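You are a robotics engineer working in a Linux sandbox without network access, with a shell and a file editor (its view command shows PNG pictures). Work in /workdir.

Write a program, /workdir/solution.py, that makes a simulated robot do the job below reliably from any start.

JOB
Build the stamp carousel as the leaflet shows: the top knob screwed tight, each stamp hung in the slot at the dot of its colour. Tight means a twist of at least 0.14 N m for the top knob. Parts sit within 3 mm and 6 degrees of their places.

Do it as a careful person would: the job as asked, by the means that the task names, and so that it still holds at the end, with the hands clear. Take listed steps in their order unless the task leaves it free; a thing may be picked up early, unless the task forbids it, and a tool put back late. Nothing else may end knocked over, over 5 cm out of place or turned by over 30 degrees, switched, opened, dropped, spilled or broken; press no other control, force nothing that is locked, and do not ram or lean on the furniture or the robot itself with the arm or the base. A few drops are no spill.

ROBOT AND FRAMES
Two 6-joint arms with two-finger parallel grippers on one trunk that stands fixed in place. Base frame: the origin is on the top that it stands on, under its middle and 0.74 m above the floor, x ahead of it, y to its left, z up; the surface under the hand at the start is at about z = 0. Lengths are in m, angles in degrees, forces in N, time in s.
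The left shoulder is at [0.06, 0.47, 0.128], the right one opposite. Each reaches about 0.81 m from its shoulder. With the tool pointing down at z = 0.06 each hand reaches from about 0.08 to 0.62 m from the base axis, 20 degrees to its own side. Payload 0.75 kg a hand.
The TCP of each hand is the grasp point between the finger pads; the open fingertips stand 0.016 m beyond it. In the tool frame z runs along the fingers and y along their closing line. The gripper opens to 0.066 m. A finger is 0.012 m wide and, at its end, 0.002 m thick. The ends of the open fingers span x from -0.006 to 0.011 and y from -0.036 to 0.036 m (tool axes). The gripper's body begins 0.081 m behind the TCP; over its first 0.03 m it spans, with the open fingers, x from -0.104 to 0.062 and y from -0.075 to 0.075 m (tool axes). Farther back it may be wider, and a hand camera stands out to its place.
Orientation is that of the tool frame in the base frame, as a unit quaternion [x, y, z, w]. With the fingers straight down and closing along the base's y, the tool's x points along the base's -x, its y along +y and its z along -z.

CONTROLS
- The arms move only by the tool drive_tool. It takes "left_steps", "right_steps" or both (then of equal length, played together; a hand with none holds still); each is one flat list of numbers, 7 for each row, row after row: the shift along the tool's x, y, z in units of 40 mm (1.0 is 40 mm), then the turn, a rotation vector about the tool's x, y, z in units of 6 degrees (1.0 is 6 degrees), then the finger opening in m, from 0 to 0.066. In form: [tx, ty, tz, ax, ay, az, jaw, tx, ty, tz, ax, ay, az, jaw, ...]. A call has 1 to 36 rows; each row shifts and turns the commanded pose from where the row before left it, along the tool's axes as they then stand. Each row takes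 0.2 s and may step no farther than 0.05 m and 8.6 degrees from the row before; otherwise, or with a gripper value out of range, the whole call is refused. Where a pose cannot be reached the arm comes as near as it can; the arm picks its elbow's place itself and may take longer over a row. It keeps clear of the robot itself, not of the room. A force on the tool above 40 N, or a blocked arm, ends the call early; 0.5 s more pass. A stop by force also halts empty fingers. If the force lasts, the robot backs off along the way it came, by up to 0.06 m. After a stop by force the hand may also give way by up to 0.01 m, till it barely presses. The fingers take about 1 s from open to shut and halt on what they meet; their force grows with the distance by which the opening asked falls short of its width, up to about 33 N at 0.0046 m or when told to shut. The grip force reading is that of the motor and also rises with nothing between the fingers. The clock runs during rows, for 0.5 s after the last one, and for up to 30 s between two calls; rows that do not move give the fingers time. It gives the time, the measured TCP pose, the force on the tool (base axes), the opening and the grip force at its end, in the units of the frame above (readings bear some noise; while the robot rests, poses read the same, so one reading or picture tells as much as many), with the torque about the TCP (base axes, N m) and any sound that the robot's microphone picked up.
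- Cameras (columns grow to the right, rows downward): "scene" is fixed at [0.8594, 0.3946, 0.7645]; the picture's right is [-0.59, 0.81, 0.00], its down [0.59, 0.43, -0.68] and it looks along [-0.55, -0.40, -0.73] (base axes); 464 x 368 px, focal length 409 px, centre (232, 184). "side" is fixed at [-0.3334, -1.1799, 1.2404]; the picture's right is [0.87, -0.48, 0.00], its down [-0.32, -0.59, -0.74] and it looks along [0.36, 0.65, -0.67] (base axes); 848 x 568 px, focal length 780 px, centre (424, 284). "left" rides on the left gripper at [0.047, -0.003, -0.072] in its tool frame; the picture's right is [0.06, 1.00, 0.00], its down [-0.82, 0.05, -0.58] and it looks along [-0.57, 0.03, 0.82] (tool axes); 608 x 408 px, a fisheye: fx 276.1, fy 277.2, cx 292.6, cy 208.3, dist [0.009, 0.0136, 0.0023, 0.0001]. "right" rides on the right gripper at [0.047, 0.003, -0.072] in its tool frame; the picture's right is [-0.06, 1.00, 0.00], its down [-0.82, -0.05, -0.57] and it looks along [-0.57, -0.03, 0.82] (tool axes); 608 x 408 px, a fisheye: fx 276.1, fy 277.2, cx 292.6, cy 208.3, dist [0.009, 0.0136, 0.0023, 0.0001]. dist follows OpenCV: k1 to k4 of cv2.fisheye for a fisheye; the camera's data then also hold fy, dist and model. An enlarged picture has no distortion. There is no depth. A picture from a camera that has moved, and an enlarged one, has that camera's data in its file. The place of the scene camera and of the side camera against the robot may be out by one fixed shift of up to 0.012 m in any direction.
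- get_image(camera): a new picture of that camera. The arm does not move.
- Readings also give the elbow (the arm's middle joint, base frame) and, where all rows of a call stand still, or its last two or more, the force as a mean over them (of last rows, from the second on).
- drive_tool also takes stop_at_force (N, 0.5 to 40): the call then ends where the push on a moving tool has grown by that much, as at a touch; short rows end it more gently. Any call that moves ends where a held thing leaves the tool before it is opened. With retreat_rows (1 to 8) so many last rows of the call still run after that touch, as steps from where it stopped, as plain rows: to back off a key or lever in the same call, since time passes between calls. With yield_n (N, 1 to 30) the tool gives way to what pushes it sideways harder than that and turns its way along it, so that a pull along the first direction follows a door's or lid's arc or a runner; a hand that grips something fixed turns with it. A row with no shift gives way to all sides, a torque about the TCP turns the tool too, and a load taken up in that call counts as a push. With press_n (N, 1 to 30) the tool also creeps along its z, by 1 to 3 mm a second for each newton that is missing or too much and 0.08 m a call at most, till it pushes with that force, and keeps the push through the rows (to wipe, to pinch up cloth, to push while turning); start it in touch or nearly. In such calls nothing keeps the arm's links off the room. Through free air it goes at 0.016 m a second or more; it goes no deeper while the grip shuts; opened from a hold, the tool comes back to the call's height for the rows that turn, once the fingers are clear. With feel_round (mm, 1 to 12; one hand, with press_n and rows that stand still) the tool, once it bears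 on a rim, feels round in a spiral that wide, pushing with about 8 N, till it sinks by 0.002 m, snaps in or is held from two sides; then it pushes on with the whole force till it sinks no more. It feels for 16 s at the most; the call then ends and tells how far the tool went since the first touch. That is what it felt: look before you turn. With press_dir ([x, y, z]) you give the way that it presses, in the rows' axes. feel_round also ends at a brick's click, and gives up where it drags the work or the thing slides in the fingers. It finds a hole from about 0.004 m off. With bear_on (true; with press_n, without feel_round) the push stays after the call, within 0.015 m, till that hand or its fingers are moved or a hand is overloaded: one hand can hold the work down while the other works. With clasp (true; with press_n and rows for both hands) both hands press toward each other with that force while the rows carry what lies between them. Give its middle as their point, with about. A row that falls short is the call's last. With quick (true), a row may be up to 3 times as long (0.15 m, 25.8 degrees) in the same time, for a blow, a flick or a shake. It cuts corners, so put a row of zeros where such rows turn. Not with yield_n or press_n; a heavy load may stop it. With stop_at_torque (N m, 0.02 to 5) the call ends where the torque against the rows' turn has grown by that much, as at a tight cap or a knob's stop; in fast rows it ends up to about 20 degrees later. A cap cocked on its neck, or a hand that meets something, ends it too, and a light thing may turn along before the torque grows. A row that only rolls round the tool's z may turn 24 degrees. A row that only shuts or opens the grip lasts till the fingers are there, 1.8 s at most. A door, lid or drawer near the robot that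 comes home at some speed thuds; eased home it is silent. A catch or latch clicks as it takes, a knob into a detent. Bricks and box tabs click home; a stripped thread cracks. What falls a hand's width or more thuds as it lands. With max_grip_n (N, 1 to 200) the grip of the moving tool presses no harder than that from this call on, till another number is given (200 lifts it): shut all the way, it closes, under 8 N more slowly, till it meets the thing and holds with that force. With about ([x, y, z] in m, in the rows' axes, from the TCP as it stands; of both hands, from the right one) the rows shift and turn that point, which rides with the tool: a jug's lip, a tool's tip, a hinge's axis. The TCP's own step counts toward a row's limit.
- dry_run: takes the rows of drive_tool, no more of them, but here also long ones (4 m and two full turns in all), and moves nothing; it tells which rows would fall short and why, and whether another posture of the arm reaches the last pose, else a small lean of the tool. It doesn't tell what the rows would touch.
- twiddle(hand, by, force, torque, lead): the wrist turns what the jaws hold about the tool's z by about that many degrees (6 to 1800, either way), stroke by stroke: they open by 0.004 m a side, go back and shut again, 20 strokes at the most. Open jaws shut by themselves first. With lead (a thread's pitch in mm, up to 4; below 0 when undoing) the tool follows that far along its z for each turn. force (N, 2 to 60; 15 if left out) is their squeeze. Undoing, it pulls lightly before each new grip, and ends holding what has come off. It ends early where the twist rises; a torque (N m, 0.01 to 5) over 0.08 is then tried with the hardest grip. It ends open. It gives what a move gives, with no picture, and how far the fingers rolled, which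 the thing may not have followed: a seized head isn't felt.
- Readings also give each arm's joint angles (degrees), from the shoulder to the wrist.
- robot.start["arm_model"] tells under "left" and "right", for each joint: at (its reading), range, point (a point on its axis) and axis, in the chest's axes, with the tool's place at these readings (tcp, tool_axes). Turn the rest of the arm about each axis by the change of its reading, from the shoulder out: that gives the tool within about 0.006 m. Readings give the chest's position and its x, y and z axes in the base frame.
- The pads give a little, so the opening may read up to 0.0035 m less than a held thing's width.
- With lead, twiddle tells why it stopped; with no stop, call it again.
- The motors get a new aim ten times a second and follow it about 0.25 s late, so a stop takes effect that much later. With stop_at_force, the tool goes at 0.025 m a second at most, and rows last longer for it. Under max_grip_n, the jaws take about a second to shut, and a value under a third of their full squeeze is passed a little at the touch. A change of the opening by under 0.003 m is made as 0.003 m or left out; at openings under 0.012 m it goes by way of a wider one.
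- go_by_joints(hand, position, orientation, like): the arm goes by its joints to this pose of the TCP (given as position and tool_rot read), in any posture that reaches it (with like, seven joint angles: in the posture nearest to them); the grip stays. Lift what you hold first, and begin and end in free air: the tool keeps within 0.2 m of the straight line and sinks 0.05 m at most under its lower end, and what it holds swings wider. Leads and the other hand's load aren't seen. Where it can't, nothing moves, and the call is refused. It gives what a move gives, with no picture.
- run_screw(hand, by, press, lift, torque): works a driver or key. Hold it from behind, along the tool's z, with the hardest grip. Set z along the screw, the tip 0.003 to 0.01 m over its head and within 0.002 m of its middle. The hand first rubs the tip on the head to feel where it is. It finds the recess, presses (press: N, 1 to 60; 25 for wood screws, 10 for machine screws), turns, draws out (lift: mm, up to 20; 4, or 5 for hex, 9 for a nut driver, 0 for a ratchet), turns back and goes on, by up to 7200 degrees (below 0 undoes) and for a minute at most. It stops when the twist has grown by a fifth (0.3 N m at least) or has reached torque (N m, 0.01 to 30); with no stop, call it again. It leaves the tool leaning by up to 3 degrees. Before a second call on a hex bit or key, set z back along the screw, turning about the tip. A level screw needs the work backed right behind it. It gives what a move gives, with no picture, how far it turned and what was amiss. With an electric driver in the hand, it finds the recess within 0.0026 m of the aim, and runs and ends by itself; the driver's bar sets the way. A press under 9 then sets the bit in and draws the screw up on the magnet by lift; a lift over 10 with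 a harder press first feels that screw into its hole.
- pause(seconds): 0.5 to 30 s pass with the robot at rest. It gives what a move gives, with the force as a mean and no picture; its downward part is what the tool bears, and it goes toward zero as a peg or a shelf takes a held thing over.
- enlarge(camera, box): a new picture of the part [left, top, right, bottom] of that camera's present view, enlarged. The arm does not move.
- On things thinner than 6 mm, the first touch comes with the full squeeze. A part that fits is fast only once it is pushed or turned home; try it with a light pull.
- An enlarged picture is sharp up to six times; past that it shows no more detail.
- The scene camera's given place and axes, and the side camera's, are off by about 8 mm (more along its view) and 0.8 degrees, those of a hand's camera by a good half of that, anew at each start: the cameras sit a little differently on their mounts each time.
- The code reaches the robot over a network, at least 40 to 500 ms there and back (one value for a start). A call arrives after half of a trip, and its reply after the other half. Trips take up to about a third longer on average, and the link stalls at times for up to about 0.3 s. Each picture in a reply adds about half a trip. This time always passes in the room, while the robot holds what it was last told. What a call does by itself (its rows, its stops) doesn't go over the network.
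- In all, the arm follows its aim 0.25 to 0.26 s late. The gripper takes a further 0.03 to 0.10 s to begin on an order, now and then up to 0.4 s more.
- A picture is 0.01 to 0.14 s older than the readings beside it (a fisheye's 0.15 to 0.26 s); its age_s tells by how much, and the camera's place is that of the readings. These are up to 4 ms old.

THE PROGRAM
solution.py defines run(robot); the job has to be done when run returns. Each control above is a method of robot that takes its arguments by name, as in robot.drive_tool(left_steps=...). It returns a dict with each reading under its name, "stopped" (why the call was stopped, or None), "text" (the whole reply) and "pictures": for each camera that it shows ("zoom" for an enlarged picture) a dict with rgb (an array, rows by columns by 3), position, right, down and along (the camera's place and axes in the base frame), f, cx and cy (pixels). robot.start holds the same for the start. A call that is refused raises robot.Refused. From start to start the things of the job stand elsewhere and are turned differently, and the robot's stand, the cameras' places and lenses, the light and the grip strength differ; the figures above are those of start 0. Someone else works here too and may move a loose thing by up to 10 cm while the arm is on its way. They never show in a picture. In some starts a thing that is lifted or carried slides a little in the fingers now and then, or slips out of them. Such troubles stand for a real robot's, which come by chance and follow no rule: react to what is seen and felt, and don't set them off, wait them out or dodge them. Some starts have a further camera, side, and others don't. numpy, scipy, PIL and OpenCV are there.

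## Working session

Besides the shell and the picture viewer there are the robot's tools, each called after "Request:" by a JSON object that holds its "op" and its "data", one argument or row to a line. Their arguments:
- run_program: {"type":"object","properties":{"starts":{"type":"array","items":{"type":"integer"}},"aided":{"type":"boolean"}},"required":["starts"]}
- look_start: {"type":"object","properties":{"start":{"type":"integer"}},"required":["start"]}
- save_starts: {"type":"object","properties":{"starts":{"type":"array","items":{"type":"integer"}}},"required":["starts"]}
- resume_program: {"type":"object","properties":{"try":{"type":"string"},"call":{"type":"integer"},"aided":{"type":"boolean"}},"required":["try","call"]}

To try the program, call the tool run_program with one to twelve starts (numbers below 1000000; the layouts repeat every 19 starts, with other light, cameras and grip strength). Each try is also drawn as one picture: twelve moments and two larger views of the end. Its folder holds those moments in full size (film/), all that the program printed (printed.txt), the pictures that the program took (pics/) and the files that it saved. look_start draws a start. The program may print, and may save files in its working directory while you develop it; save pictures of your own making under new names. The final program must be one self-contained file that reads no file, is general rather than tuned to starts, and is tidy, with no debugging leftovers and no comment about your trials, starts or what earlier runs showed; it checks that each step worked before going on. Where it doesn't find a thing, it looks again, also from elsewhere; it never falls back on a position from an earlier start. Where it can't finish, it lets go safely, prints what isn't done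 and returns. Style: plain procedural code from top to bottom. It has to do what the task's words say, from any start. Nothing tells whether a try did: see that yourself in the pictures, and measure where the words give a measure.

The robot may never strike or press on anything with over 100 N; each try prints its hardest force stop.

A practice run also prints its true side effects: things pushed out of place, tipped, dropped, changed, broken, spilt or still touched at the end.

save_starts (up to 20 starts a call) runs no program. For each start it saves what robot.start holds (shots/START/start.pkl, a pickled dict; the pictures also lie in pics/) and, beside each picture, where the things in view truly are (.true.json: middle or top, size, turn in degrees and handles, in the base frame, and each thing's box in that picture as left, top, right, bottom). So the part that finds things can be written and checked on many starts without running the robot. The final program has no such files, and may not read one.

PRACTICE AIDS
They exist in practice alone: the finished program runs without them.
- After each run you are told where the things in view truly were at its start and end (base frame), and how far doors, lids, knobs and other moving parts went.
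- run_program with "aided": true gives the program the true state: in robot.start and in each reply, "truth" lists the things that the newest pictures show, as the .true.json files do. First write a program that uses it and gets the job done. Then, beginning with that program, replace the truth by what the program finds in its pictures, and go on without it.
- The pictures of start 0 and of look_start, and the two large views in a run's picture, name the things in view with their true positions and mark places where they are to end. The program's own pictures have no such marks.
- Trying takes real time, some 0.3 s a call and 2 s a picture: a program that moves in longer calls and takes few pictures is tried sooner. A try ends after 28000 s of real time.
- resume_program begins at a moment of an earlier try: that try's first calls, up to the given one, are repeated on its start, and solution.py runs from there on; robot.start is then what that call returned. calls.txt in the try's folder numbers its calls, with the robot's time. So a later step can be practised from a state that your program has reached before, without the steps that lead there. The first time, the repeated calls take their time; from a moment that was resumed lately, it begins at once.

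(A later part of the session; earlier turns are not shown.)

```bash
cd /workdir && cat src/j_plan.py src/k_handle.py
```

```text
# ---------------------------------------------------------------- choosing grips

# Where the pads take each thing: height on its axis, radius there, and how far the fingertips reach past (mm).
# A stamp is taken by its head, or by its neck where it lies in a tight corner.
GRIPS = {part: np.array(grip) * MM for part, grip in {
    'foot': (150, 4, 8), 'column': (56, 11, 7), 'bearing': (6, 16, 5), 'plate': (17.5, 13, 7), 'collar': (12, 10, 7),
    'dish': (10, 27, 7), 'knob': (11, 15, 7), 'stamp': (55, 12, 7), 'neck': (29, 4.5, 4.5)}.items()}
SLIGHT_LEANS = np.array([0, -15, 15, -28, 28, -42, 42]) * DEG
STEEP_LEANS = np.array([-55, 55, -70, 70, -90, 90, -107, 107, -125, 125, -138, 138]) * DEG
EITHER_WAY_UP = ('column', 'bearing', 'collar')
STAND_OFF, LIFT, SLOT_RUN = 0.06, EZ * 0.025, 0.036


def hold(part, lean):
    """The thing's pose in the tool's frame when the fingers come at it leaning by this much from its axis."""
    height, _, depth = GRIPS[part]
    if part != 'neck':
        to_end = height if abs(lean) < 90 * DEG else SECTIONS[part][:, 1].max() - height
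        depth = min(depth, (to_end - 0.8 * MM - 5 * MM * abs(np.sin(lean))) / max(abs(np.cos(lean)), 0.5))
    across = 0.0 if part == 'knob' and lean == 0 else 0.0038
    return pose((across, 0, 0.016 - depth)) @ turn(-EY * (np.pi + lean)) @ pose(-EZ * height)


def opening_for(part):
    return min(OPEN, 2 * GRIPS[part][1] + (0.012 if part == 'neck' else 0.016))


def flipped(name, frame):
    return frame @ pose(EZ * SECTIONS[name][:, 1].max()) @ turn(EX * np.pi)


def best_pose(hand, name, part, frame, held, shifts=(LIFT,), penalty=lambda tool: 0):
    """The cost and the pose of the tool that holds the thing at the frame most easily, in any spin about its axis.

    The tool must also be able to back off, and to take the thing along each of the shifts."""
    spheres, names = hand_spheres(opening_for(part)), [other for other in WORLD if other != name]
    options = []
    for spin in np.arange(0, 360, 10) * DEG + np.arctan2(frame[2, 1], frame[2, 0]):
        tool = frame @ turn(EZ * spin) @ inverse(held)
        if abs(tool[2, 1]) < 0.52 and tool[2, 2] < -0.3 and joints_for(hand, tool) is not None:
            stops = [tool @ pose(-EZ * STAND_OFF * f) for f in (0, 0.3, 1)] + [pose(shift) @ tool for shift in shifts]
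            qs = [joints_for(hand, stop) for stop in stops]
            if all(q is not None for q in qs):
                options.append((max(strain(q) for q in qs) + 6 * tool[2, 1] ** 2 + penalty(tool), tool, qs))
    best = np.inf, None
    for cost, tool, qs in sorted(options, key=lambda option: option[0]):
        if cost < best[0] and room(hand, qs[0], spheres, names) > 0.3 * MM:
            points = np.vstack([apply(true_tool(hand, q), spheres[:, :3]) for q in qs[:2]])
            gaps = np.minimum(distances(points, [other for other in names if other not in BOARDS]), robot_distances(points))
            gap = (gaps - np.tile(spheres[:, 3], 2)).min()
            cost += max(0, 1 - gap / 0.012) ** 2
            if cost < best[0] and gap > 2 * MM and all(room(hand, q, spheres, names) > 1.5 * MM for q in qs[1:]):
                best = cost, tool
    return best


def fitting_pose(hand, name, held):
    """The cost and the pose of the tool that holds the part in its place."""
    place = place_of(name)
    if name in STAMPS:
        outward = place[:3, 0]
        return best_pose(hand, name, 'stamp', place, held, [EZ * 0.008, EZ * 0.008 + outward * SLOT_RUN],
                         lambda tool: 0.5 * (tool[:3, 1] @ outward) ** 2)
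    return best_pose(hand, name, name, place, held, [EZ * (ROD_TIP + 0.025 - place[2, 3])])


def free_spots(name):
    """A few roomy spots on the table or a board, well apart, where the thing can be put down."""
    radius = HULLS[kind(name)][:, 0].max()
    spots = np.array([(x, y, 0) for x in np.arange(0.14, 0.52, 0.015) for y in np.arange(-0.5, 0.51, 0.015)])
    names = [other for other in WORLD if other != name and other not in BOARDS]
    gaps = np.min([distances(spots + EZ * z, names) for z in (0.005, 0.05, 0.1)] + [robot_distances(spots) - 0.03], 0) - radius
    borders = np.array([off_board(spot) for spot in spots])
    reaches = np.hypot(spots[:, 0] - shoulder('left')[0], np.abs(spots[:, 1]) - shoulder('left')[1])
    merits = np.minimum(gaps, 0.08) + np.minimum(np.abs(borders), 0.05) - 0.3 * np.abs(reaches - 0.36)
    result = []
    for k in np.argsort(-merits):
        if gaps[k] > 0.03 and abs(borders[k]) > radius + 0.02 and all(np.linalg.norm(spots[k] - s) > 0.12 for s in result):
            result.append(spots[k] + EZ * BOARD_TOP * (borders[k] < 0))
    return result[:10]


def lying_at(name, spot, heading):
    return resting(name, pose(spot) @ turn(EZ * heading) @ turn(EY * np.pi / 2)
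                   @ pose(-EZ * SECTIONS[kind(name)][:, 1].max() / 2), spot[2])


def ways_to_hold(name, frame, shifts=(LIFT,)):
    """The cost and tool pose of each grip (hand, part, lean) that works on the thing at the frame."""
    hands = [hand for hand in SIDE if np.linalg.norm(frame[:3, 3] - shoulder(hand)) < 0.72]
    grips = [(hand, kind(name), lean) for hand in hands for lean in (*SLIGHT_LEANS, *STEEP_LEANS)]
    if name in STAMPS and abs(frame[2, 2]) < 0.5:
        grips += [(hand, 'neck', lean * DEG) for hand in hands for lean in (-90, 90, -107, 107)]
    ways = {grip: best_pose(grip[0], name, grip[1], frame, hold(*grip[1:]), shifts) for grip in grips}
    return {grip: way for grip, way in ways.items() if way[1] is not None}


def cheapest(first, second):
    """The cost and the grip of the easiest carry between two sets of ways."""
    return min(((first[grip][0] + second[grip][0] + 0.3 * np.sin(grip[2]) ** 2 + 0.5 * (grip[1] == 'neck'), grip)
                for grip in first if grip in second), default=(np.inf, None))


def next_carry(name):
    """The next carry on the way to the part's place: its grip, the tool's pose for it, and the pose in which the
    part has to be put down for a new grip (None if this grip will do)."""
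    goal = {(hand, kind(name), lean): fitting_pose(hand, name, hold(kind(name), lean))
            for hand in SIDE for lean in SLIGHT_LEANS[:1 if name == 'knob' else None]}
    onward = [(0.0, None, {grip: way for grip, way in goal.items() if way[1] is not None})]
    if not onward[0][2]:
        raise Trouble('no hand reaches the place of the ' + name)
    starts = [WORLD[name]] + ([flipped(name, WORLD[name])] if name in EITHER_WAY_UP else [])
    starts = [(frame, ways_to_hold(name, frame)) for frame in starts]
    for stage in ('upright', 'lying', None):
        cost, frame, ways, grip, rest = min(
            ((further + carry[0], frame, ways, carry[1], rest) for frame, ways in starts
             for further, rest, there in onward for carry in [cheapest(ways, there)]), key=lambda option: option[0])
        if cost < (2.5 if stage == 'upright' else 3.5 if stage else np.inf):
            WORLD[name] = frame
            return grip, ways[grip][1], rest
        rests = []
        if stage == 'upright':
            spots = free_spots(name)
            rests = [pose(spot) for spot in spots]
        elif stage == 'lying' and name != 'plate':
            near = sorted(spots, key=lambda spot: np.linalg.norm(spot - WORLD[name][:3, 3]))[:4]
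            rests = [lying_at(name, spot, heading) for spot in near for heading in np.arange(8) * 45 * DEG]
        for rest in rests:
            ways = ways_to_hold(name, rest)
            onward.append((1.2 + min(further + cheapest(ways, there)[0] for further, _, there in onward), rest, ways))
    raise Trouble('there is no way to take the ' + name)


# ---------------------------------------------------------------- taking and setting down

def look_at(robot, hand, name, frame):
    if name in ('foot', 'plate'):
        return look(robot, hand)
    radius, height = SECTIONS[kind(name)].max(0)
    return look_closely(robot, hand, middle(name, frame), 1.15 * np.hypot(radius, height / 2) + 0.008)


def follow_thing(robot, hand, name, tool):
    """Looks at the thing again and returns the tool's pose, moved along with it."""
    before = WORLD[name]
    merit, frame = refine(name, before, [look_at(robot, hand, name, before)], 8)
    if merit < 0.35:
        del WORLD[name]
        raise Trouble('the %s is not where it was' % name)
    WORLD[name] = frame
    if np.linalg.norm(middle(name, frame) - middle(name, before)) > 0.01 or frame[:3, 2] @ before[:3, 2] < 0.96:
        raise Trouble('the %s lies otherwise than it seemed' % name)
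    centre = pose(middle(name, before))
    return pose(middle(name, frame)) @ turn(np.cross(before[:3, 2], frame[:3, 2])) @ inverse(centre) @ tool


def still_held(hand):
    arm = ARMS[hand]
    return abs(arm['width'] + 2 * MM - 2 * GRIPS[arm['part']][1]) < 4 * MM


def slips(hand):
    """Poses in the tool's frame to which the load may have slid or turned between the pads."""
    arm = ARMS[hand]
    pads = pose(apply(arm['held'], EZ * GRIPS[arm['part']][0]))
    spins = (0, -8, 8, -16, 16, 23) if arm['load'] == 'plate' else (0,)
    tips = (0,) if arm['load'] == 'plate' else (0, -9, 9, -20, 20)
    return [pose(shift) @ pads @ turn(EY * tip * DEG) @ inverse(pads) @ arm['held'] @ turn(EZ * spin * DEG)
            for shift in np.array([(0, 0, 0), (0, 0, 5), (5, 0, 0), (-5, 0, 0)]) * MM for tip in tips for spin in spins]


def measure_load(robot, hand):
    """Measures how the thing sits in the fingers, and tells whether it could be made out."""
    arm = ARMS[hand]
    name = arm['load']
    if not still_held(hand):
        raise Trouble('the %s is not in the fingers' % name)
    view = dict(look_at(robot, hand, name, frame_of(name)), camera=arm['mount'])

    def fitted(start):
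        frame = fit(name, start, [view], (2, 0.7, 2), (2, 4, 4), (3, 2, 1.2, 0.7, 0.5))
        return edge_support(view, name, frame)[0], frame

    support, held = fitted(arm['held'])
    if support < 0.75:
        slipped = max(map(fitted, slips(hand)), key=lambda pair: pair[0])
        support, held = slipped if slipped[0] > support + 0.1 else (support, held)
    if support > 0.35:
        arm['held'] = held
    return support > 0.35


def check_load(robot, hand):
    if not measure_load(robot, hand):
        raise Trouble('the %s sits badly in the fingers' % ARMS[hand]['load'])


def grasp(robot, name, grip, tool):
    hand, part, _ = grip
    arm = ARMS[hand]
    park(robot, other_hand(hand))
    arm.update(jaw=opening_for(part), busy=True)
    ARMS[other_hand(hand)]['busy'] = False
    travel(robot, hand, tool @ pose(-EZ * STAND_OFF))
    tool = follow_thing(robot, hand, name, tool)
    slide(robot, hand, tool @ pose(-EZ * 0.024))
    tool = follow_thing(robot, hand, name, tool)
    slide(robot, hand, tool @ pose(-EZ * 0.008))
    settle(robot, hand, tool, 1.5 * MM)
    set_jaw(robot, hand, 0.0)
    arm.update(load=name, part=part, source=WORLD[name], held=inverse(tool_now(hand)) @ WORLD.pop(name))
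    if not still_held(hand):
        let_go(robot, hand)
        raise Trouble('the fingers missed the ' + name)


def let_go(robot, hand):
    """Opens the fingers and backs off."""
    arm = ARMS[hand]
    WORLD[arm['load']] = frame_of(arm['load'])
    arm.update(load=None, way_out=[])
    set_jaw(robot, hand, opening_for(arm['part']))
    slide(robot, hand, tool_now(hand) @ pose(-EZ * STAND_OFF), 0.025)


def aligned(hand, tool, frame):
    """The pose nearest to this one in which the tool holds its load along the frame's axis, at its origin."""
    load = tool @ ARMS[hand]['held']
    return pose(frame[:3, 3]) @ turn(np.cross(load[:3, 2], frame[:3, 2])) @ pose(-load[:3, 3]) @ tool


def put_down(robot, hand, rest):
    arm = ARMS[hand]
    tool = best_pose(hand, arm['load'], arm['part'], rest, arm['held'])[1]
    if tool is None:
        raise Trouble('the %s cannot be put down in this grip' % arm['load'])
    travel(robot, hand, pose(LIFT) @ tool)
    measure_load(robot, hand)
    tool = aligned(hand, tool, rest)
    slide(robot, hand, pose(EZ * 0.005) @ tool)
    slide(robot, hand, pose(-EZ * 0.7 * MM) @ tool, learn=False)
    let_go(robot, hand)


def bring(robot, name):
    """Takes the part, by as many new grips as it needs, and returns the hand that holds it ready."""
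    for _ in range(5):
        grip, tool, rest = next_carry(name)
        hand = grip[0]
        grasp(robot, name, grip, tool)
        slide(robot, hand, pose(LIFT) @ tool_now(hand))
        check_load(robot, hand)
        if rest is None:
            return hand
        put_down(robot, hand, rest)
    raise Trouble('the %s does not come into a good grip' % name)
```

```bash
cd /workdir && cat src/l_steps.py src/m_run.py; cat probe/hooks.py probe/p4.py mk.py
```

```text
# ---------------------------------------------------------------- the steps of the leaflet

def spot_cost(spot):
    """How ill a spot suits the carousel: both hands should reach it, with room all round for hanging stamps."""
    names = [name for name in WORLD if name != 'foot' and name not in FITTED and name not in BOARDS]
    way = np.linspace(WORLD['foot'][:3, 3], spot, 12)
    gaps = np.minimum(distances(way + EZ * 0.01, names) - 0.01, [off_board(point) for point in way])
    around = min(distances(spot + np.outer([0.02, 0.06, 0.1], EZ), names))
    right, left = (np.linalg.norm((spot - shoulder(hand))[:2]) for hand in ('right', 'left'))
    shortfalls = np.array([0.125 - around, 0.235 - np.linalg.norm(spot), right - 0.455, 0.5 * (left - 0.57)])
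    return np.inf if gaps.min() < min(gaps[0], 0.07) else np.linalg.norm(np.maximum(shortfalls, 0))


def set_foot(robot):
    """Slides the foot, with most of its weight taken, to where both hands can work on it."""
    spots = [np.array([x, y, 0]) for x in np.arange(0.18, 0.36, 0.005) for y in np.arange(-0.12, 0.08, 0.005)]
    spot = min(spots, key=lambda spot: spot_cost(spot) + 0.01 * np.linalg.norm(spot - WORLD['foot'][:3, 3]))
    if spot_cost(WORLD['foot'][:3, 3]) <= spot_cost(spot) + 0.012:
        return
    ways = ways_to_hold('foot', WORLD['foot'])
    grip = cheapest(ways, ways_to_hold('foot', pose(spot)))[1]
    if grip is None:
        raise Trouble('there is no way to take the foot')
    hand = grip[0]
    grasp(robot, 'foot', grip, ways[grip][1])
    start = tool_now(hand)
    end = pose(spot - frame_of('foot')[:3, 3]) @ start
    for tool in (pose(EZ * 0.016) @ start, pose(EZ * 0.016) @ end, end):
        slide(robot, hand, tool, 0.008, learn=False)
    let_go(robot, hand)
    move_carousel(WORLD['foot'][:3, 3])
    check_carousel(robot, hand)


def find_rod(robot, hand, over):
    """Looks at the rod's tip from both sides of the load and returns where it is."""
    name = ARMS[hand]['load']
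    away, lower = HULLS[name][:, 0].max() + 0.018, EZ * (0.045 if name == 'plate' else 0)
    sideways = unit(over[:3, 1] * [1, 1, 0])
    toward_camera, views = np.cross(EZ, sideways), []
    for side in sorted((sideways, -sideways), key=lambda side: side @ (over - tool_now(hand))[:3, 3]):
        for angle in np.array([0, -25, 25, -50, 50] if name == 'plate' else [-25, 0, -50, 25]) * DEG:
            path = route(hand, pose(away * (np.cos(angle) * side + np.sin(angle) * toward_camera) - lower) @ over)
            if path:
                run_path(robot, hand, path, True)
                view = without(look_closely(robot, hand, apply(WORLD['foot'], EZ * 0.16), 0.018), [name])
                if edge_support(view, 'tip', WORLD['foot'])[1] > 0.7:
                    views.append(view)
                    break
    frame = fit('tip', WORLD['foot'], views, (3, 3, 1 if len(views) > 1 else 0.1), 0.01, (3, 2, 1.2, 0.7, 0.4, 0.3))
    if quality('tip', frame, views) < 0.5:
        raise Trouble('the rod is not where it was')
    move_carousel(frame[:3, 3])
    return apply(frame, EZ * ROD_TIP)


def hover_over_rod(robot, hand):
    """Brings the load over the rod, and returns the tool's pose there and the rod's tip."""
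    arm = ARMS[hand]
    tool = fitting_pose(hand, arm['load'], arm['held'])[1]
    if tool is None:
        raise Trouble('the %s cannot be fitted in this grip' % arm['load'])
    tip = pose(find_rod(robot, hand, aligned(hand, tool, pose(apply(WORLD['foot'], EZ * (ROD_TIP + 0.02))))))
    travel(robot, hand, pose(EZ * 0.016) @ aligned(hand, tool, tip))
    check_load(robot, hand)
    slide(robot, hand, pose(EZ * 0.008) @ aligned(hand, tool, tip))
    arm['way_out'] = [pose(EZ * 0.02) @ aligned(hand, tool, tip)]
    return tool, tip


def load_height(hand):
    return frame_of(ARMS[hand]['load'])[2, 3]


def catch_rod(robot, hand, tool, tip):
    """Lowers the load until its bore takes the rod; where it sits on the tip, it is tried again a little aside."""
    for aside in [np.zeros(3)] * 2 + list(ring(1.2 * MM, 0, 7)[0][[0, 3, 6, 2, 5, 1, 4]]):
        settle(robot, hand, pose(aside + EZ * 0.003) @ aligned(hand, tool, tip), 0.8 * MM)
        slide(robot, hand, pose(aside - EZ * 0.007) @ aligned(hand, tool, tip), 0.004, learn=False)
        check_load(robot, hand)
        if load_height(hand) < tip[2, 3] - 0.0032:
            return
        slide(robot, hand, pose(aside + EZ * 0.007) @ aligned(hand, tool, tip), learn=False)
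    raise Trouble('the %s does not go over the rod' % ARMS[hand]['load'])


def lower_on_rod(robot, hand, tool, tip, height, enough):
    """Lowers the load along the rod toward a height, until it is low enough; where it catches, the hand feels round."""
    arm = ARMS[hand]
    for _ in range(5):
        if load_height(hand) < enough:
            return
        path = straight_path(hand, tool_now(hand), aligned(hand, tool, pose((*tip[:2, 3], height))), 0.006)
        if path is None:
            break
        if follow(robot, hand, path, False, stop_at_force=14)['stopped']:
            aim_is_lost(hand)
        check_load(robot, hand)
        if load_height(hand) >= enough:
            send(robot, hand, [arm['aim']] * 3, press_n=5, feel_round=2, press_dir=(-tool_now(hand)[2, :3]).tolist())
            synchronise(robot, hand)
            check_load(robot, hand)
            if load_height(hand) < THREAD_END - 0.003:
                tip[:2, 3] = frame_of(arm['load'])[:2, 3]
    raise Trouble('the %s sticks on the rod' % arm['load'])


def inspect(robot, hand, name):
    """Looks at a part that has been let go on the carousel, and counts it as fitted if it is in its place."""
    if name != 'plate':
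        check_carousel(robot, hand)
    note_part(name, [look_at(robot, hand, name, WORLD[name])])


def thread_on(robot, name):
    """Slips a part over the rod and lowers it onto the one below."""
    hand = bring(robot, name)
    tool, tip = hover_over_rod(robot, hand)
    catch_rod(robot, hand, tool, tip)
    lower_on_rod(robot, hand, tool, tip, THREAD_END - 0.008, THREAD_END - 0.0025)
    lower_on_rod(robot, hand, tool, tip, SEATS[name] - 0.002, SEATS[name] + 0.006)
    let_go(robot, hand)
    inspect(robot, hand, name)


def screw_on(robot, name):
    pass


def slide_into_slot(robot, hand, tool, stops):
    """Takes the held stamp along its slot, through stops of (distance from its place, rise, whether to look first)."""
    name = ARMS[hand]['load']
    for out, rise, look_first in stops:
        if look_first:
            check_load(robot, hand)
            height = check_carousel(robot, hand)[2, 3]
            place = pose(EZ * (height - SEATS['plate'])) @ place_of(name)
            ARMS[hand]['way_out'] = [pose(EZ * 0.008 + place[:3, 0] * run) @ aligned(hand, tool, place)
                                     for run in (min(out + 0.003, SLOT_RUN), SLOT_RUN)]
        slide(robot, hand, pose(EZ * rise + place[:3, 0] * out) @ aligned(hand, tool, place), learn=out > 0.02)
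    let_go(robot, hand)
    inspect(robot, hand, name)


def hang(robot, name):
    """Slides a stamp's neck into the slot at its dot. A stamp that hangs too far out is pushed on."""
    last_stops = [(0.01, 0.007, False), (-0.0005, 0.006, False), (-0.0005, -0.002, True)]
    if is_on_carousel(name):
        ways = {grip: way for grip, way in ways_to_hold(name, WORLD[name], [EZ * 0.008]).items() if abs(grip[2]) < 45 * DEG}
        grip = cheapest(ways, ways)[1]
        if grip is None:
            raise Trouble('there is no way to take the %s stamp' % name)
        grasp(robot, name, grip, ways[grip][1])
        slide(robot, grip[0], pose(EZ * 0.006) @ tool_now(grip[0]), learn=False)
        slide_into_slot(robot, grip[0], ways[grip][1], [(-0.001, 0.005, True), (-0.001, -0.002, True)])
        return
    hand = bring(robot, name)
    tool = fitting_pose(hand, name, ARMS[hand]['held'])[1]
    if tool is None:
        raise Trouble('the %s stamp cannot be hung in this grip' % name)
    travel(robot, hand, pose(EZ * 0.008 + place_of(name)[:3, 0] * SLOT_RUN) @ tool)
    slide_into_slot(robot, hand, tool, [(0.028, 0.008, True), (0.02, 0.008, True)] + last_stops)


# ---------------------------------------------------------------- the job

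def set_aside(robot, hand):
    """Puts the load down on the nearest free spot that its grip allows, or where it came from."""
    arm = ARMS[hand]
    name = arm['load']
    if name == 'foot':
        slide(robot, hand, pose(-EZ * frame_of(name)[2, 3]) @ tool_now(hand), learn=False)
        let_go(robot, hand)
        return
    spots = sorted(free_spots(name), key=lambda spot: np.linalg.norm(spot - tool_now(hand)[:3, 3]))
    rests = [pose(spot) for spot in spots] + [arm['source']]
    rests += [lying_at(name, spot, heading) for spot in spots[:4] for heading in np.arange(8) * 45 * DEG if name != 'plate']
    for rest in rests:
        tool = best_pose(hand, name, arm['part'], rest, arm['held'])[1]
        if tool is not None and route(hand, pose(LIFT) @ tool):
            put_down(robot, hand, rest)
            return
    put_down(robot, hand, arm['source'])


def free_hands(robot):
    """Backs out of the work, puts down what is held and takes both hands out of the way."""
    for hand, arm in ARMS.items():
        if arm['load'] and not still_held(hand):
            arm.update(load=None, way_out=[])
            set_jaw(robot, hand, opening_for(arm['part']))
            slide(robot, hand, raised(hand, tool_now(hand), tool_now(hand)[2, 3] + 0.03))
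        while arm['way_out']:
            slide(robot, hand, arm['way_out'].pop(0), learn=False)
        if arm['load']:
            set_aside(robot, hand)
        arm['jaw'] = OPEN
        park(robot, hand)


def carry_out(robot, name):
    """Does the leaflet's step for one part. After a mishap it frees the hands, looks again and starts afresh."""
    step = hang if name in STAMPS else screw_on if name == 'knob' else thread_on
    for attempt in range(7):
        try:
            if attempt or name not in WORLD or 'foot' not in WORLD:
                free_hands(robot)
                look_again(robot, name, attempt)
            if 'dish' not in FITTED and (attempt or not FITTED) and not is_on_carousel(name):
                set_foot(robot)
            if name not in FITTED:
                step(robot, name)
            if name in FITTED:
                return True
            print('The %s is not in its place yet.' % name)
        except (Trouble, robot.Refused) as trouble:
            print('Trying again:', trouble)
    return False


def run(robot):
    try:
        raise_hands(robot)
        survey(robot)
        if all(carry_out(robot, name) for name in STACK):
            for name in STAMPS:
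                carry_out(robot, name)
        free_hands(robot)
    except (Trouble, robot.Refused) as trouble:
        print('Stopped:', trouble)
    undone = [name for name in STACK + STAMPS if name not in FITTED]
    print('Not fitted: ' + ', '.join(undone) if undone else 'The carousel is built.')


import pickle, time, traceback
DBG=dict(views=[],n=0,truth=None,verbose=True,states={})
_mv=make_view
def make_view(hand,picture):
    v=_mv(hand,picture); a=ARMS[hand]; DBG['view']=v
    DBG['views'].append(dict(hand=hand,pic=picture,arm={k:(x.copy() if hasattr(x,'copy') else x) for k,x in a.items()},arms={h:dict(b) for h,b in ARMS.items()},world=dict(WORLD),fitted=list(FITTED),slots=dict(SLOTS),call=DBG['n'],truth=DBG['truth']))
    return v
class Spy:
    def __init__(s,r): s.r=r; s.start=r.start; s.Refused=r.Refused
    def __getattr__(s,k):
        def f(**kw):
            DBG['n']+=1; out=getattr(s.r,k)(**kw)
            if 'left_position' in out: DBG['last']=out
            if out.get('truth'): DBG['truth']=out['truth']
            if out.get('stopped'): log('STOPPED',k,out['stopped'][:150])
            if 'feel_round' in kw or k in('twiddle','go_by_joints') and DBG.get('job'):
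                log(k,'t=%.0f'%out['clock'],[l for l in out['text'].split('\n') if not l.startswith(('left_','right_','chest','clock','stopped')) and 'joints allow' not in l],force(kw.get('hand') or ('left' if 'left_steps' in kw else 'right')))
            for l in out['text'].split('\n'):
                if 'sound' in l.lower() or 'heard' in l.lower(): log('SOUND',l[:120])
            return out
        return f
LOG=[]
def log(*a): LOG.append('%d '%DBG['n']+' '.join(str(x) for x in a))
def mark(tag):
    import copy; DBG['states'][DBG['n']]=copy.deepcopy((ARMS,WORLD,FITTED,SLOTS)); log('=====',tag,'t=%.0f'%DBG.get('last',{}).get('clock',0))
def dump():
    pickle.dump(DBG['views'],open('views.pkl','wb')); pickle.dump(DBG['states'],open('states.pkl','wb')); open('log.txt','w').write('\n'.join(LOG)+'\n')
def fmt(v,n=1): return '['+' '.join(f'{x:.{n}f}' for x in v)+']'
def d6(d): return fmt(d[:3]/MM)+fmt(d[3:]/DEG)
def tru(word): return [(t['centre'],t['tilt'],t['yaw']) for t in DBG['truth'] or [] if word in t['name']]
def force(h): r=DBG['last']; return fmt(r[h+'_wrist_force'],0)+f" w{r[h+'_gripper_width']*1e3:.1f} g{r[h+'_finger_force']:.0f}"
def wrap(fname,after=None,before=None):
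    orig=globals()[fname]
    def f(*a,**k):
        pre=before(*a,**k) if before else None
        out=orig(*a,**k)
        if after: after(out,pre,*a,**k)
        return out
    globals()[fname]=f
wrap('slide',lambda out,pre,robot,h,goal,*a,**k: log('  slide',h[0],fmt(goal[:3,3]/MM,0),'short',d6(out),force(h)))
wrap('measure_load',lambda out,pre,robot,h: log('  load',ARMS[h]['load'],d6(np.r_[ARMS[h]['held'][:3,3]-pre[:3,3],difference(pre,ARMS[h]['held'])[3:]]),out,'sup %.2f'%edge_support(dict(DBG['view'],camera=ARMS[h]['mount']),ARMS[h]['load'],ARMS[h]['held'])[0]),lambda robot,h: ARMS[h]['held'])
wrap('edge_support',lambda out,*a,**k: DBG.update(sup=out[0]))
wrap('refine',lambda out,pre,name,guess,views,reach: len(views)==1 and DBG.get('job') and log('  refine',name,'q %.2f'%out[0],fmt((middle(name,out[1])-middle(name,guess))/MM) if kind(name) in SECTIONS else '',fmt(np.cross(guess[:3,2],out[1][:3,2])/DEG)))
wrap('locate_carousel',lambda out,pre,*a: log('  carousel',None if out is None else fmt((out[:3,3]-pre[:3,3])/MM)+' tilt'+fmt(out[:2,2]/DEG)+' yaw %.1f'%(difference(pre,out)[5]/DEG),'sup %.2f'%DBG['sup']),lambda *a: WORLD[base_part()])
wrap('find_rod',lambda out,pre,*a: log('  rod',fmt(out/MM),'moved',fmt((out-pre[:3,3]-EZ*ROD_TIP)/MM),'sup %.2f'%DBG['sup']),lambda *a: WORLD['foot'])
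wrap('next_carry',lambda out,pre,name: log(' carry',name,out[0][:2],'lean %.0f'%(out[0][2]/DEG),'from',fmt(middle(name,WORLD[name])/MM,0),fmt(WORLD[name][:3,2],2),'rest',None if out[2] is None else fmt(middle(name,out[2])/MM,0)+fmt(out[2][:3,2],2)))
wrap('survey',lambda out,*a: (DBG.update(job=True),log('survey missing',[n for n in SEARCH_ORDER if n not in WORLD],[int(v) for v in SLOTS.values()])))
def restore(blob,n):
    import base64
    a,w,f,s=pickle.loads(base64.b64decode(blob)); ARMS.update(a); [b.setdefault('support',1) for b in a.values()]; WORLD.update(w); FITTED.extend(f); SLOTS.update(s); DBG.update(n=n,job=True)
wrap('set_jaw',lambda out,pre,robot,h,o,**k: log('  jaw %.0f'%(o/MM),force(h)))
_print=print
def print(*a): log('PRINT',*a); DBG.setdefault('said',[]).append(' '.join(str(x) for x in a))
wrap('carry_out',lambda *a: None,lambda robot,name: mark(name))
wrap('note_part',lambda out,pre,name,views: log('  noted',name,name in FITTED,fmt((middle(name,WORLD[name])-middle(name,place_of(name)))/MM) if name in WORLD else None,'sup %.2f'%DBG['sup']))
wrap('review',lambda out,pre,*a: log('  review',out,'missing',[n for n in SEARCH_ORDER if n not in WORLD]))
def screw_on(robot,name):
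    hand=bring(robot,'knob'); tool,tip=hover_over_rod(robot,hand); mark('hover')
    def rep(t):
        look_closely(robot,hand,tip[:3,3],0.03); log(t,fmt(frame_of('knob')[:3,3]/MM),tru('knob'),tru('foot'),tru('plate'),force(hand),fmt(DBG['last'][hand+'_torque'],2),'q6 %.0f'%(ARMS[hand]['q'][5]/DEG))
    rep('over')
    settle(robot,hand,pose(EZ*0.003)@aligned(hand,tool,tip),0.8*MM)
    slide(robot,hand,pose(-EZ*0.007)@aligned(hand,tool,tip),0.004,learn=False); rep('down')
    for by in (360,720,1800,1800):
        r=robot.twiddle(hand=hand,by=by,lead=1.25,torque=0.2); take_readings(r,hand); rep('twiddled')
        if 'nothing' in str(r['stopped']): break
    raise SystemError
_run=run
def run(robot):
    try: _run(Spy(robot))
    except Exception as e: log(traceback.format_exc()[-700:]); _print(repr(e))
    finally: dump(); _print(' | '.join(DBG.get('said',[]))[:600])
"""mk.py probe [run_dir call]: builds solution.py from src + hooks + probe, with the saved state for a resume"""
import sys,glob,pickle,base64
s=''.join(open(f).read() for f in sorted(glob.glob('src/*.py')))+open('probe/hooks.py').read()
blob=None
if len(sys.argv)>2:
    st=pickle.load(open(f'runs/{sys.argv[2]}/states.pkl','rb')); n=int(sys.argv[3])
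    if n in st: state=st[n]
    else:
        r=[v for v in pickle.load(open(f'runs/{sys.argv[2]}/views.pkl','rb')) if v['call']==n][0]
        arms=dict(st[max(k for k in st if k<=n)][0]); arms.update(r.get('arms',{})); arms[r['hand']]=r['arm']; state=arms,r['world'],r['fitted'],r['slots']
    blob=(base64.b64encode(pickle.dumps(state)).decode(),n)
s+=f'RESUME={blob!r}\n'+open(f'probe/{sys.argv[1]}.py').read()
open('solution.py','w').write(s); compile(s,'solution.py','exec')
```

```bash
cd /workdir && tail -25 runs/028_start27/log.txt | cut -c1-900; tail -12 runs/028_start27/calls.txt | cut -c1-300; ls runs/028_start27 runs/028_start27/film; cat t42.py
```

```text
254 STOPPED twiddle the force on the tool changed by as much as was asked; the commanded pose is now the measured one
254 twiddle t=647 ['fingers rolled: 0.0', 'strokes: 0'] [-1 -1 -2] w65.6 g0
255 twiddled [249.6 -49.4 203.7] [([0.247, -0.048, 0.172], 0, 145.0)] [([0.247, -0.048, 0.083], 0, -57.0)] [([0.247, -0.048, 0.102], 0, -115.0)] [-1 -1 -2] w65.6 g0 [0.30 -0.04 0.03] q6 142
256 STOPPED twiddle the jaws are shut, and hold nothing
256 twiddle t=652 ['fingers rolled: 0.0', 'strokes: 0'] [-3 -5 -4] w0.0 g6
257 twiddled [249.3 -49.9 206.6] [([0.247, -0.048, 0.172], 0, 145.0)] [([0.247, -0.048, 0.083], 0, -57.0)] [([0.247, -0.048, 0.102], 0, -115.0)] [-3 -5 -4] w0.0 g6 [0.06 -0.11 0.00] q6 143
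257 Traceback (most recent call last):
  File "solution.py", line 1860, in run
    try: _run(Spy(robot))
         ~~~~^^^^^^^^^^^^
  File "solution.py", line 1780, in run
    if all(carry_out(robot, name) for name in STACK):
       ~~~^^^^^^^^^^^^^^^^^^^^^^^^^^^^^^^^^^^^^^^^^^
  File "solution.py", line 1780, in <genexpr>
    if all(carry_out(robot, name) for name in STACK):
           ~~~~~~~~~^^^^^^^^^^^^^
  File "solution.py", line 1825, in f
    out=orig(*a,**k)
  File "solution.py", line 1767, in carry_out
    step(robot, name)
    ~~~~^^^^^^^^^^^^^
  File "solution.py", line 1857, in screw_on
    raise SystemError
SystemError

246 551.8 s enlarge
247 553.7 s drive_tool
248 554.0 s enlarge
249 555.6 s drive_tool
250 557.6 s drive_tool
251 557.9 s enlarge
252 618.1 s twiddle
253 618.4 s enlarge
254 646.9 s twiddle
255 647.2 s enlarge
256 651.7 s twiddle
257 652.0 s enlarge
runs/028_start27:
calls.txt
film
film.png
log.txt
pics
printed.txt
solution.py
states.pkl
views.pkl

runs/028_start27/film:
00_0s.png
01_31s.png
02_51s.png
03_85s.png
04_133s.png
05_169s.png
06_208s.png
07_273s.png
08_332s.png
09_431s.png
10_506s.png
11_652s.png
"""t42.py run idx[:name] ... : draws views with the load or the named things"""
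from dev.lib import *
d=[x for x in sorted(glob.glob('runs/*')) if sys.argv[1] in x][-1]; V=pickle.load(open(f'{d}/views.pkl','rb'))
ims=[]
for a in sys.argv[2:]:
    k,*names=a.split(':'); k=int(k); r=V[k] if k<0 else [v for v in V if v['call']==k][0]
    h=r['hand']; ARMS.update(r.get('arms',{})); ARMS[h]=dict(r['arm']); WORLD.clear(); WORLD.update(r['world']); q0=ARMS[h]['q']; v=make_view(h,r['pic'])
    items=[(n,frame_of('foot' if n=='tip' else n)) for n in names or [r['arm']['load']] if n and n not in('-','all')]
    if names==['all']*len(names) and names: items=list(WORLD.items())
    print(k,r['call'],h,r['arm']['load'],r['pic']['rgb'].shape,'age',r['pic'].get('age_s'),[round(edge_support(v,*i)[0],2) for i in items])
    ims.append(draw(v,items))
H=500 if len(ims)<3 else 380
cv2.imwrite('/tmp/a.png',np.hstack([cv2.resize(i,(i.shape[1]*H//i.shape[0],H)) for i in ims])[...,::-1])
```

```bash
cd /workdir && tail -16 runs/028_start32/log.txt | cut -c1-900; tail -12 runs/028_start32/calls.txt | cut -c1-300
```

```text
         ~~~~^^^^^^^^^^^^
  File "solution.py", line 1780, in run
    if all(carry_out(robot, name) for name in STACK):
       ~~~^^^^^^^^^^^^^^^^^^^^^^^^^^^^^^^^^^^^^^^^^^
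  File "solution.py", line 1780, in <genexpr>
    if all(carry_out(robot, name) for name in STACK):
           ~~~~~~~~~^^^^^^^^^^^^^
  File "solution.py", line 1825, in f
    out=orig(*a,**k)
  File "solution.py", line 1767, in carry_out
    step(robot, name)
    ~~~~^^^^^^^^^^^^^
  File "solution.py", line 1857, in screw_on
    raise SystemError
SystemError

275 577.0 s drive_tool
276 578.4 s drive_tool
277 580.4 s drive_tool
278 580.8 s enlarge
279 652.1 s twiddle
280 652.4 s enlarge
281 721.0 s twiddle
282 721.3 s enlarge
283 778.2 s twiddle
284 778.5 s enlarge
285 839.3 s twiddle
286 839.6 s enlarge
```

```bash
cd /workdir && grep -n -A14 '===== hover' runs/028_start27/log.txt | cut -c1-700; grep -n -A20 '===== hover' runs/028_start32/log.txt | cut -c1-700; python t42.py 028_start27 248:- 251:- 253:- 255:-
```

```text
171:247 ===== hover t=554
172-248 over [249.1 -49.7 176.9] [([0.247, -0.048, 0.187], 0, 139.0)] [([0.247, -0.048, 0.083], 0, -57.0)] [([0.247, -0.047, 0.102], 0, -115.0)] [5 10 3] w27.3 g22 [-0.19 0.17 0.05] q6 -1
173-249   slide r [249 -50 191] short [-0.3 -0.5 0.3][-0.2 0.1 -0.0] [-0 -0 0] w27.3 g22
174-250   slide r [249 -50 181] short [-0.1 -0.3 -1.6][-0.1 -0.1 0.0] [0 2 4] w26.8 g22
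175-251 down [248.7 -49.2 162.5] [([0.247, -0.048, 0.173], 0, 139.0)] [([0.247, -0.048, 0.083], 0, -57.0)] [([0.247, -0.047, 0.102], 0, -115.0)] [0 2 4] w26.8 g22 [-0.18 0.10 0.00] q6 -1
176-252 twiddle t=618 ['fingers rolled: 360.0', 'strokes: 8'] [2 4 3] w42.5 g0
177-253 twiddled [249.1 -48.2 166.2] [([0.247, -0.048, 0.172], 0, 145.0)] [([0.247, -0.048, 0.083], 0, -57.0)] [([0.247, -0.048, 0.102], 0, -115.0)] [2 4 3] w42.5 g0 [-0.26 0.05 0.02] q6 127
178-254 STOPPED twiddle the force on the tool changed by as much as was asked; the commanded pose is now the measured one
179-254 twiddle t=647 ['fingers rolled: 0.0', 'strokes: 0'] [-1 -1 -2] w65.6 g0
180-255 twiddled [249.6 -49.4 203.7] [([0.247, -0.048, 0.172], 0, 145.0)] [([0.247, -0.048, 0.083], 0, -57.0)] [([0.247, -0.048, 0.102], 0, -115.0)] [-1 -1 -2] w65.6 g0 [0.30 -0.04 0.03] q6 142
181-256 STOPPED twiddle the jaws are shut, and hold nothing
182-256 twiddle t=652 ['fingers rolled: 0.0', 'strokes: 0'] [-3 -5 -4] w0.0 g6
183-257 twiddled [249.3 -49.9 206.6] [([0.247, -0.048, 0.172], 0, 145.0)] [([0.247, -0.048, 0.083], 0, -57.0)] [([0.247, -0.048, 0.102], 0, -115.0)] [-3 -5 -4] w0.0 g6 [0.06 -0.11 0.00] q6 143
184-257 Traceback (most recent call last):
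185-  File "solution.py", line 1860, in run
203:273 ===== hover t=575
204-274 over [242.1 -53.8 174.3] [([0.242, -0.053, 0.186], 0, -38.0)] [([0.242, -0.052, 0.083], 0, -93.0)] [([0.242, -0.053, 0.102], 0, -105.0)] [7 13 3] w27.3 g21 [-0.20 0.04 0.00] q6 -4
205-275   slide r [242 -54 190] short [-1.1 0.2 -0.6][-0.1 -0.1 0.0] [5 11 3] w27.3 g22
206-276   slide r [242 -54 190] short [-0.7 -0.2 0.3][-0.1 -0.0 0.1] [6 11 3] w27.3 g21
207-277   slide r [242 -54 180] short [0.2 -0.2 -2.5][-0.4 0.2 0.0] [6 12 5] w27.2 g21
208-278 down [242.0 -52.9 162.0] [([0.242, -0.052, 0.173], 0, -38.0)] [([0.242, -0.052, 0.083], 0, -93.0)] [([0.242, -0.053, 0.102], 0, -105.0)] [6 12 5] w27.2 g21 [-0.12 0.16 0.06] q6 -4
209-279 twiddle t=652 ['fingers rolled: 349.0', 'strokes: 5'] [2 4 -2] w66.0 g0
210-280 twiddled [240.2 -57.0 147.7] [([0.242, -0.052, 0.172], 0, -26.0)] [([0.242, -0.052, 0.083], 0, -93.0)] [([0.242, -0.053, 0.102], 0, -105.0)] [2 4 -2] w66.0 g0 [0.21 -0.07 0.01] q6 169
211-281 twiddle t=721 ['fingers rolled: 83.0', 'strokes: 3'] [4 7 3] w65.8 g0
212-282 twiddled [237.0 -55.1 131.6] [([0.236, -0.055, 0.172], 0, -53.0)] [([0.236, -0.055, 0.083], 0, -90.0)] [([0.236, -0.055, 0.102], 0, -103.0)] [4 7 3] w65.8 g0 [-0.14 0.08 0.02] q6 173
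213-283 STOPPED twiddle the arm has no room for the strokes
214-283 twiddle t=778 ['fingers rolled: 3.0', 'strokes: 3'] [2 5 3] w50.0 g12
215-284 twiddled [236.1 -57.0 127.3] [([0.236, -0.055, 0.172], 0, -53.0)] [([0.236, -0.055, 0.083], 0, -90.0)] [([0.236, -0.055, 0.102], 0, -103.0)] [2 5 3] w50.0 g12 [-0.08 0.00 0.02] q6 175
216-285 twiddle t=839 ['fingers rolled: 42.0', 'strokes: 3'] [2 7 3] w66.0 g0
217-286 twiddled [235.3 -58.6 124.5] [([0.236, -0.055, 0.172], 0, -53.0)] [([0.236, -0.055, 0.083], 0, -90.0)] [([0.236, -0.055, 0.102], 0, -103.0)] [2 7 3] w66.0 g0 [-0.20 0.08 0.05] q6 175
218-286 Traceback (most recent call last):
219-  File "solution.py", line 1860, in run
220-    try: _run(Spy(robot))
221-         ~~~~^^^^^^^^^^^^
222-  File "solution.py", line 1780, in run
223-    if all(carry_out(robot, name) for name in STACK):
248 248 right knob (608, 608, 3) age 0.215 []
251 251 right knob (608, 608, 3) age 0.214 []
253 253 right knob (608, 608, 3) age 0.238 []
255 255 right knob (608, 608, 3) age 0.217 []
```

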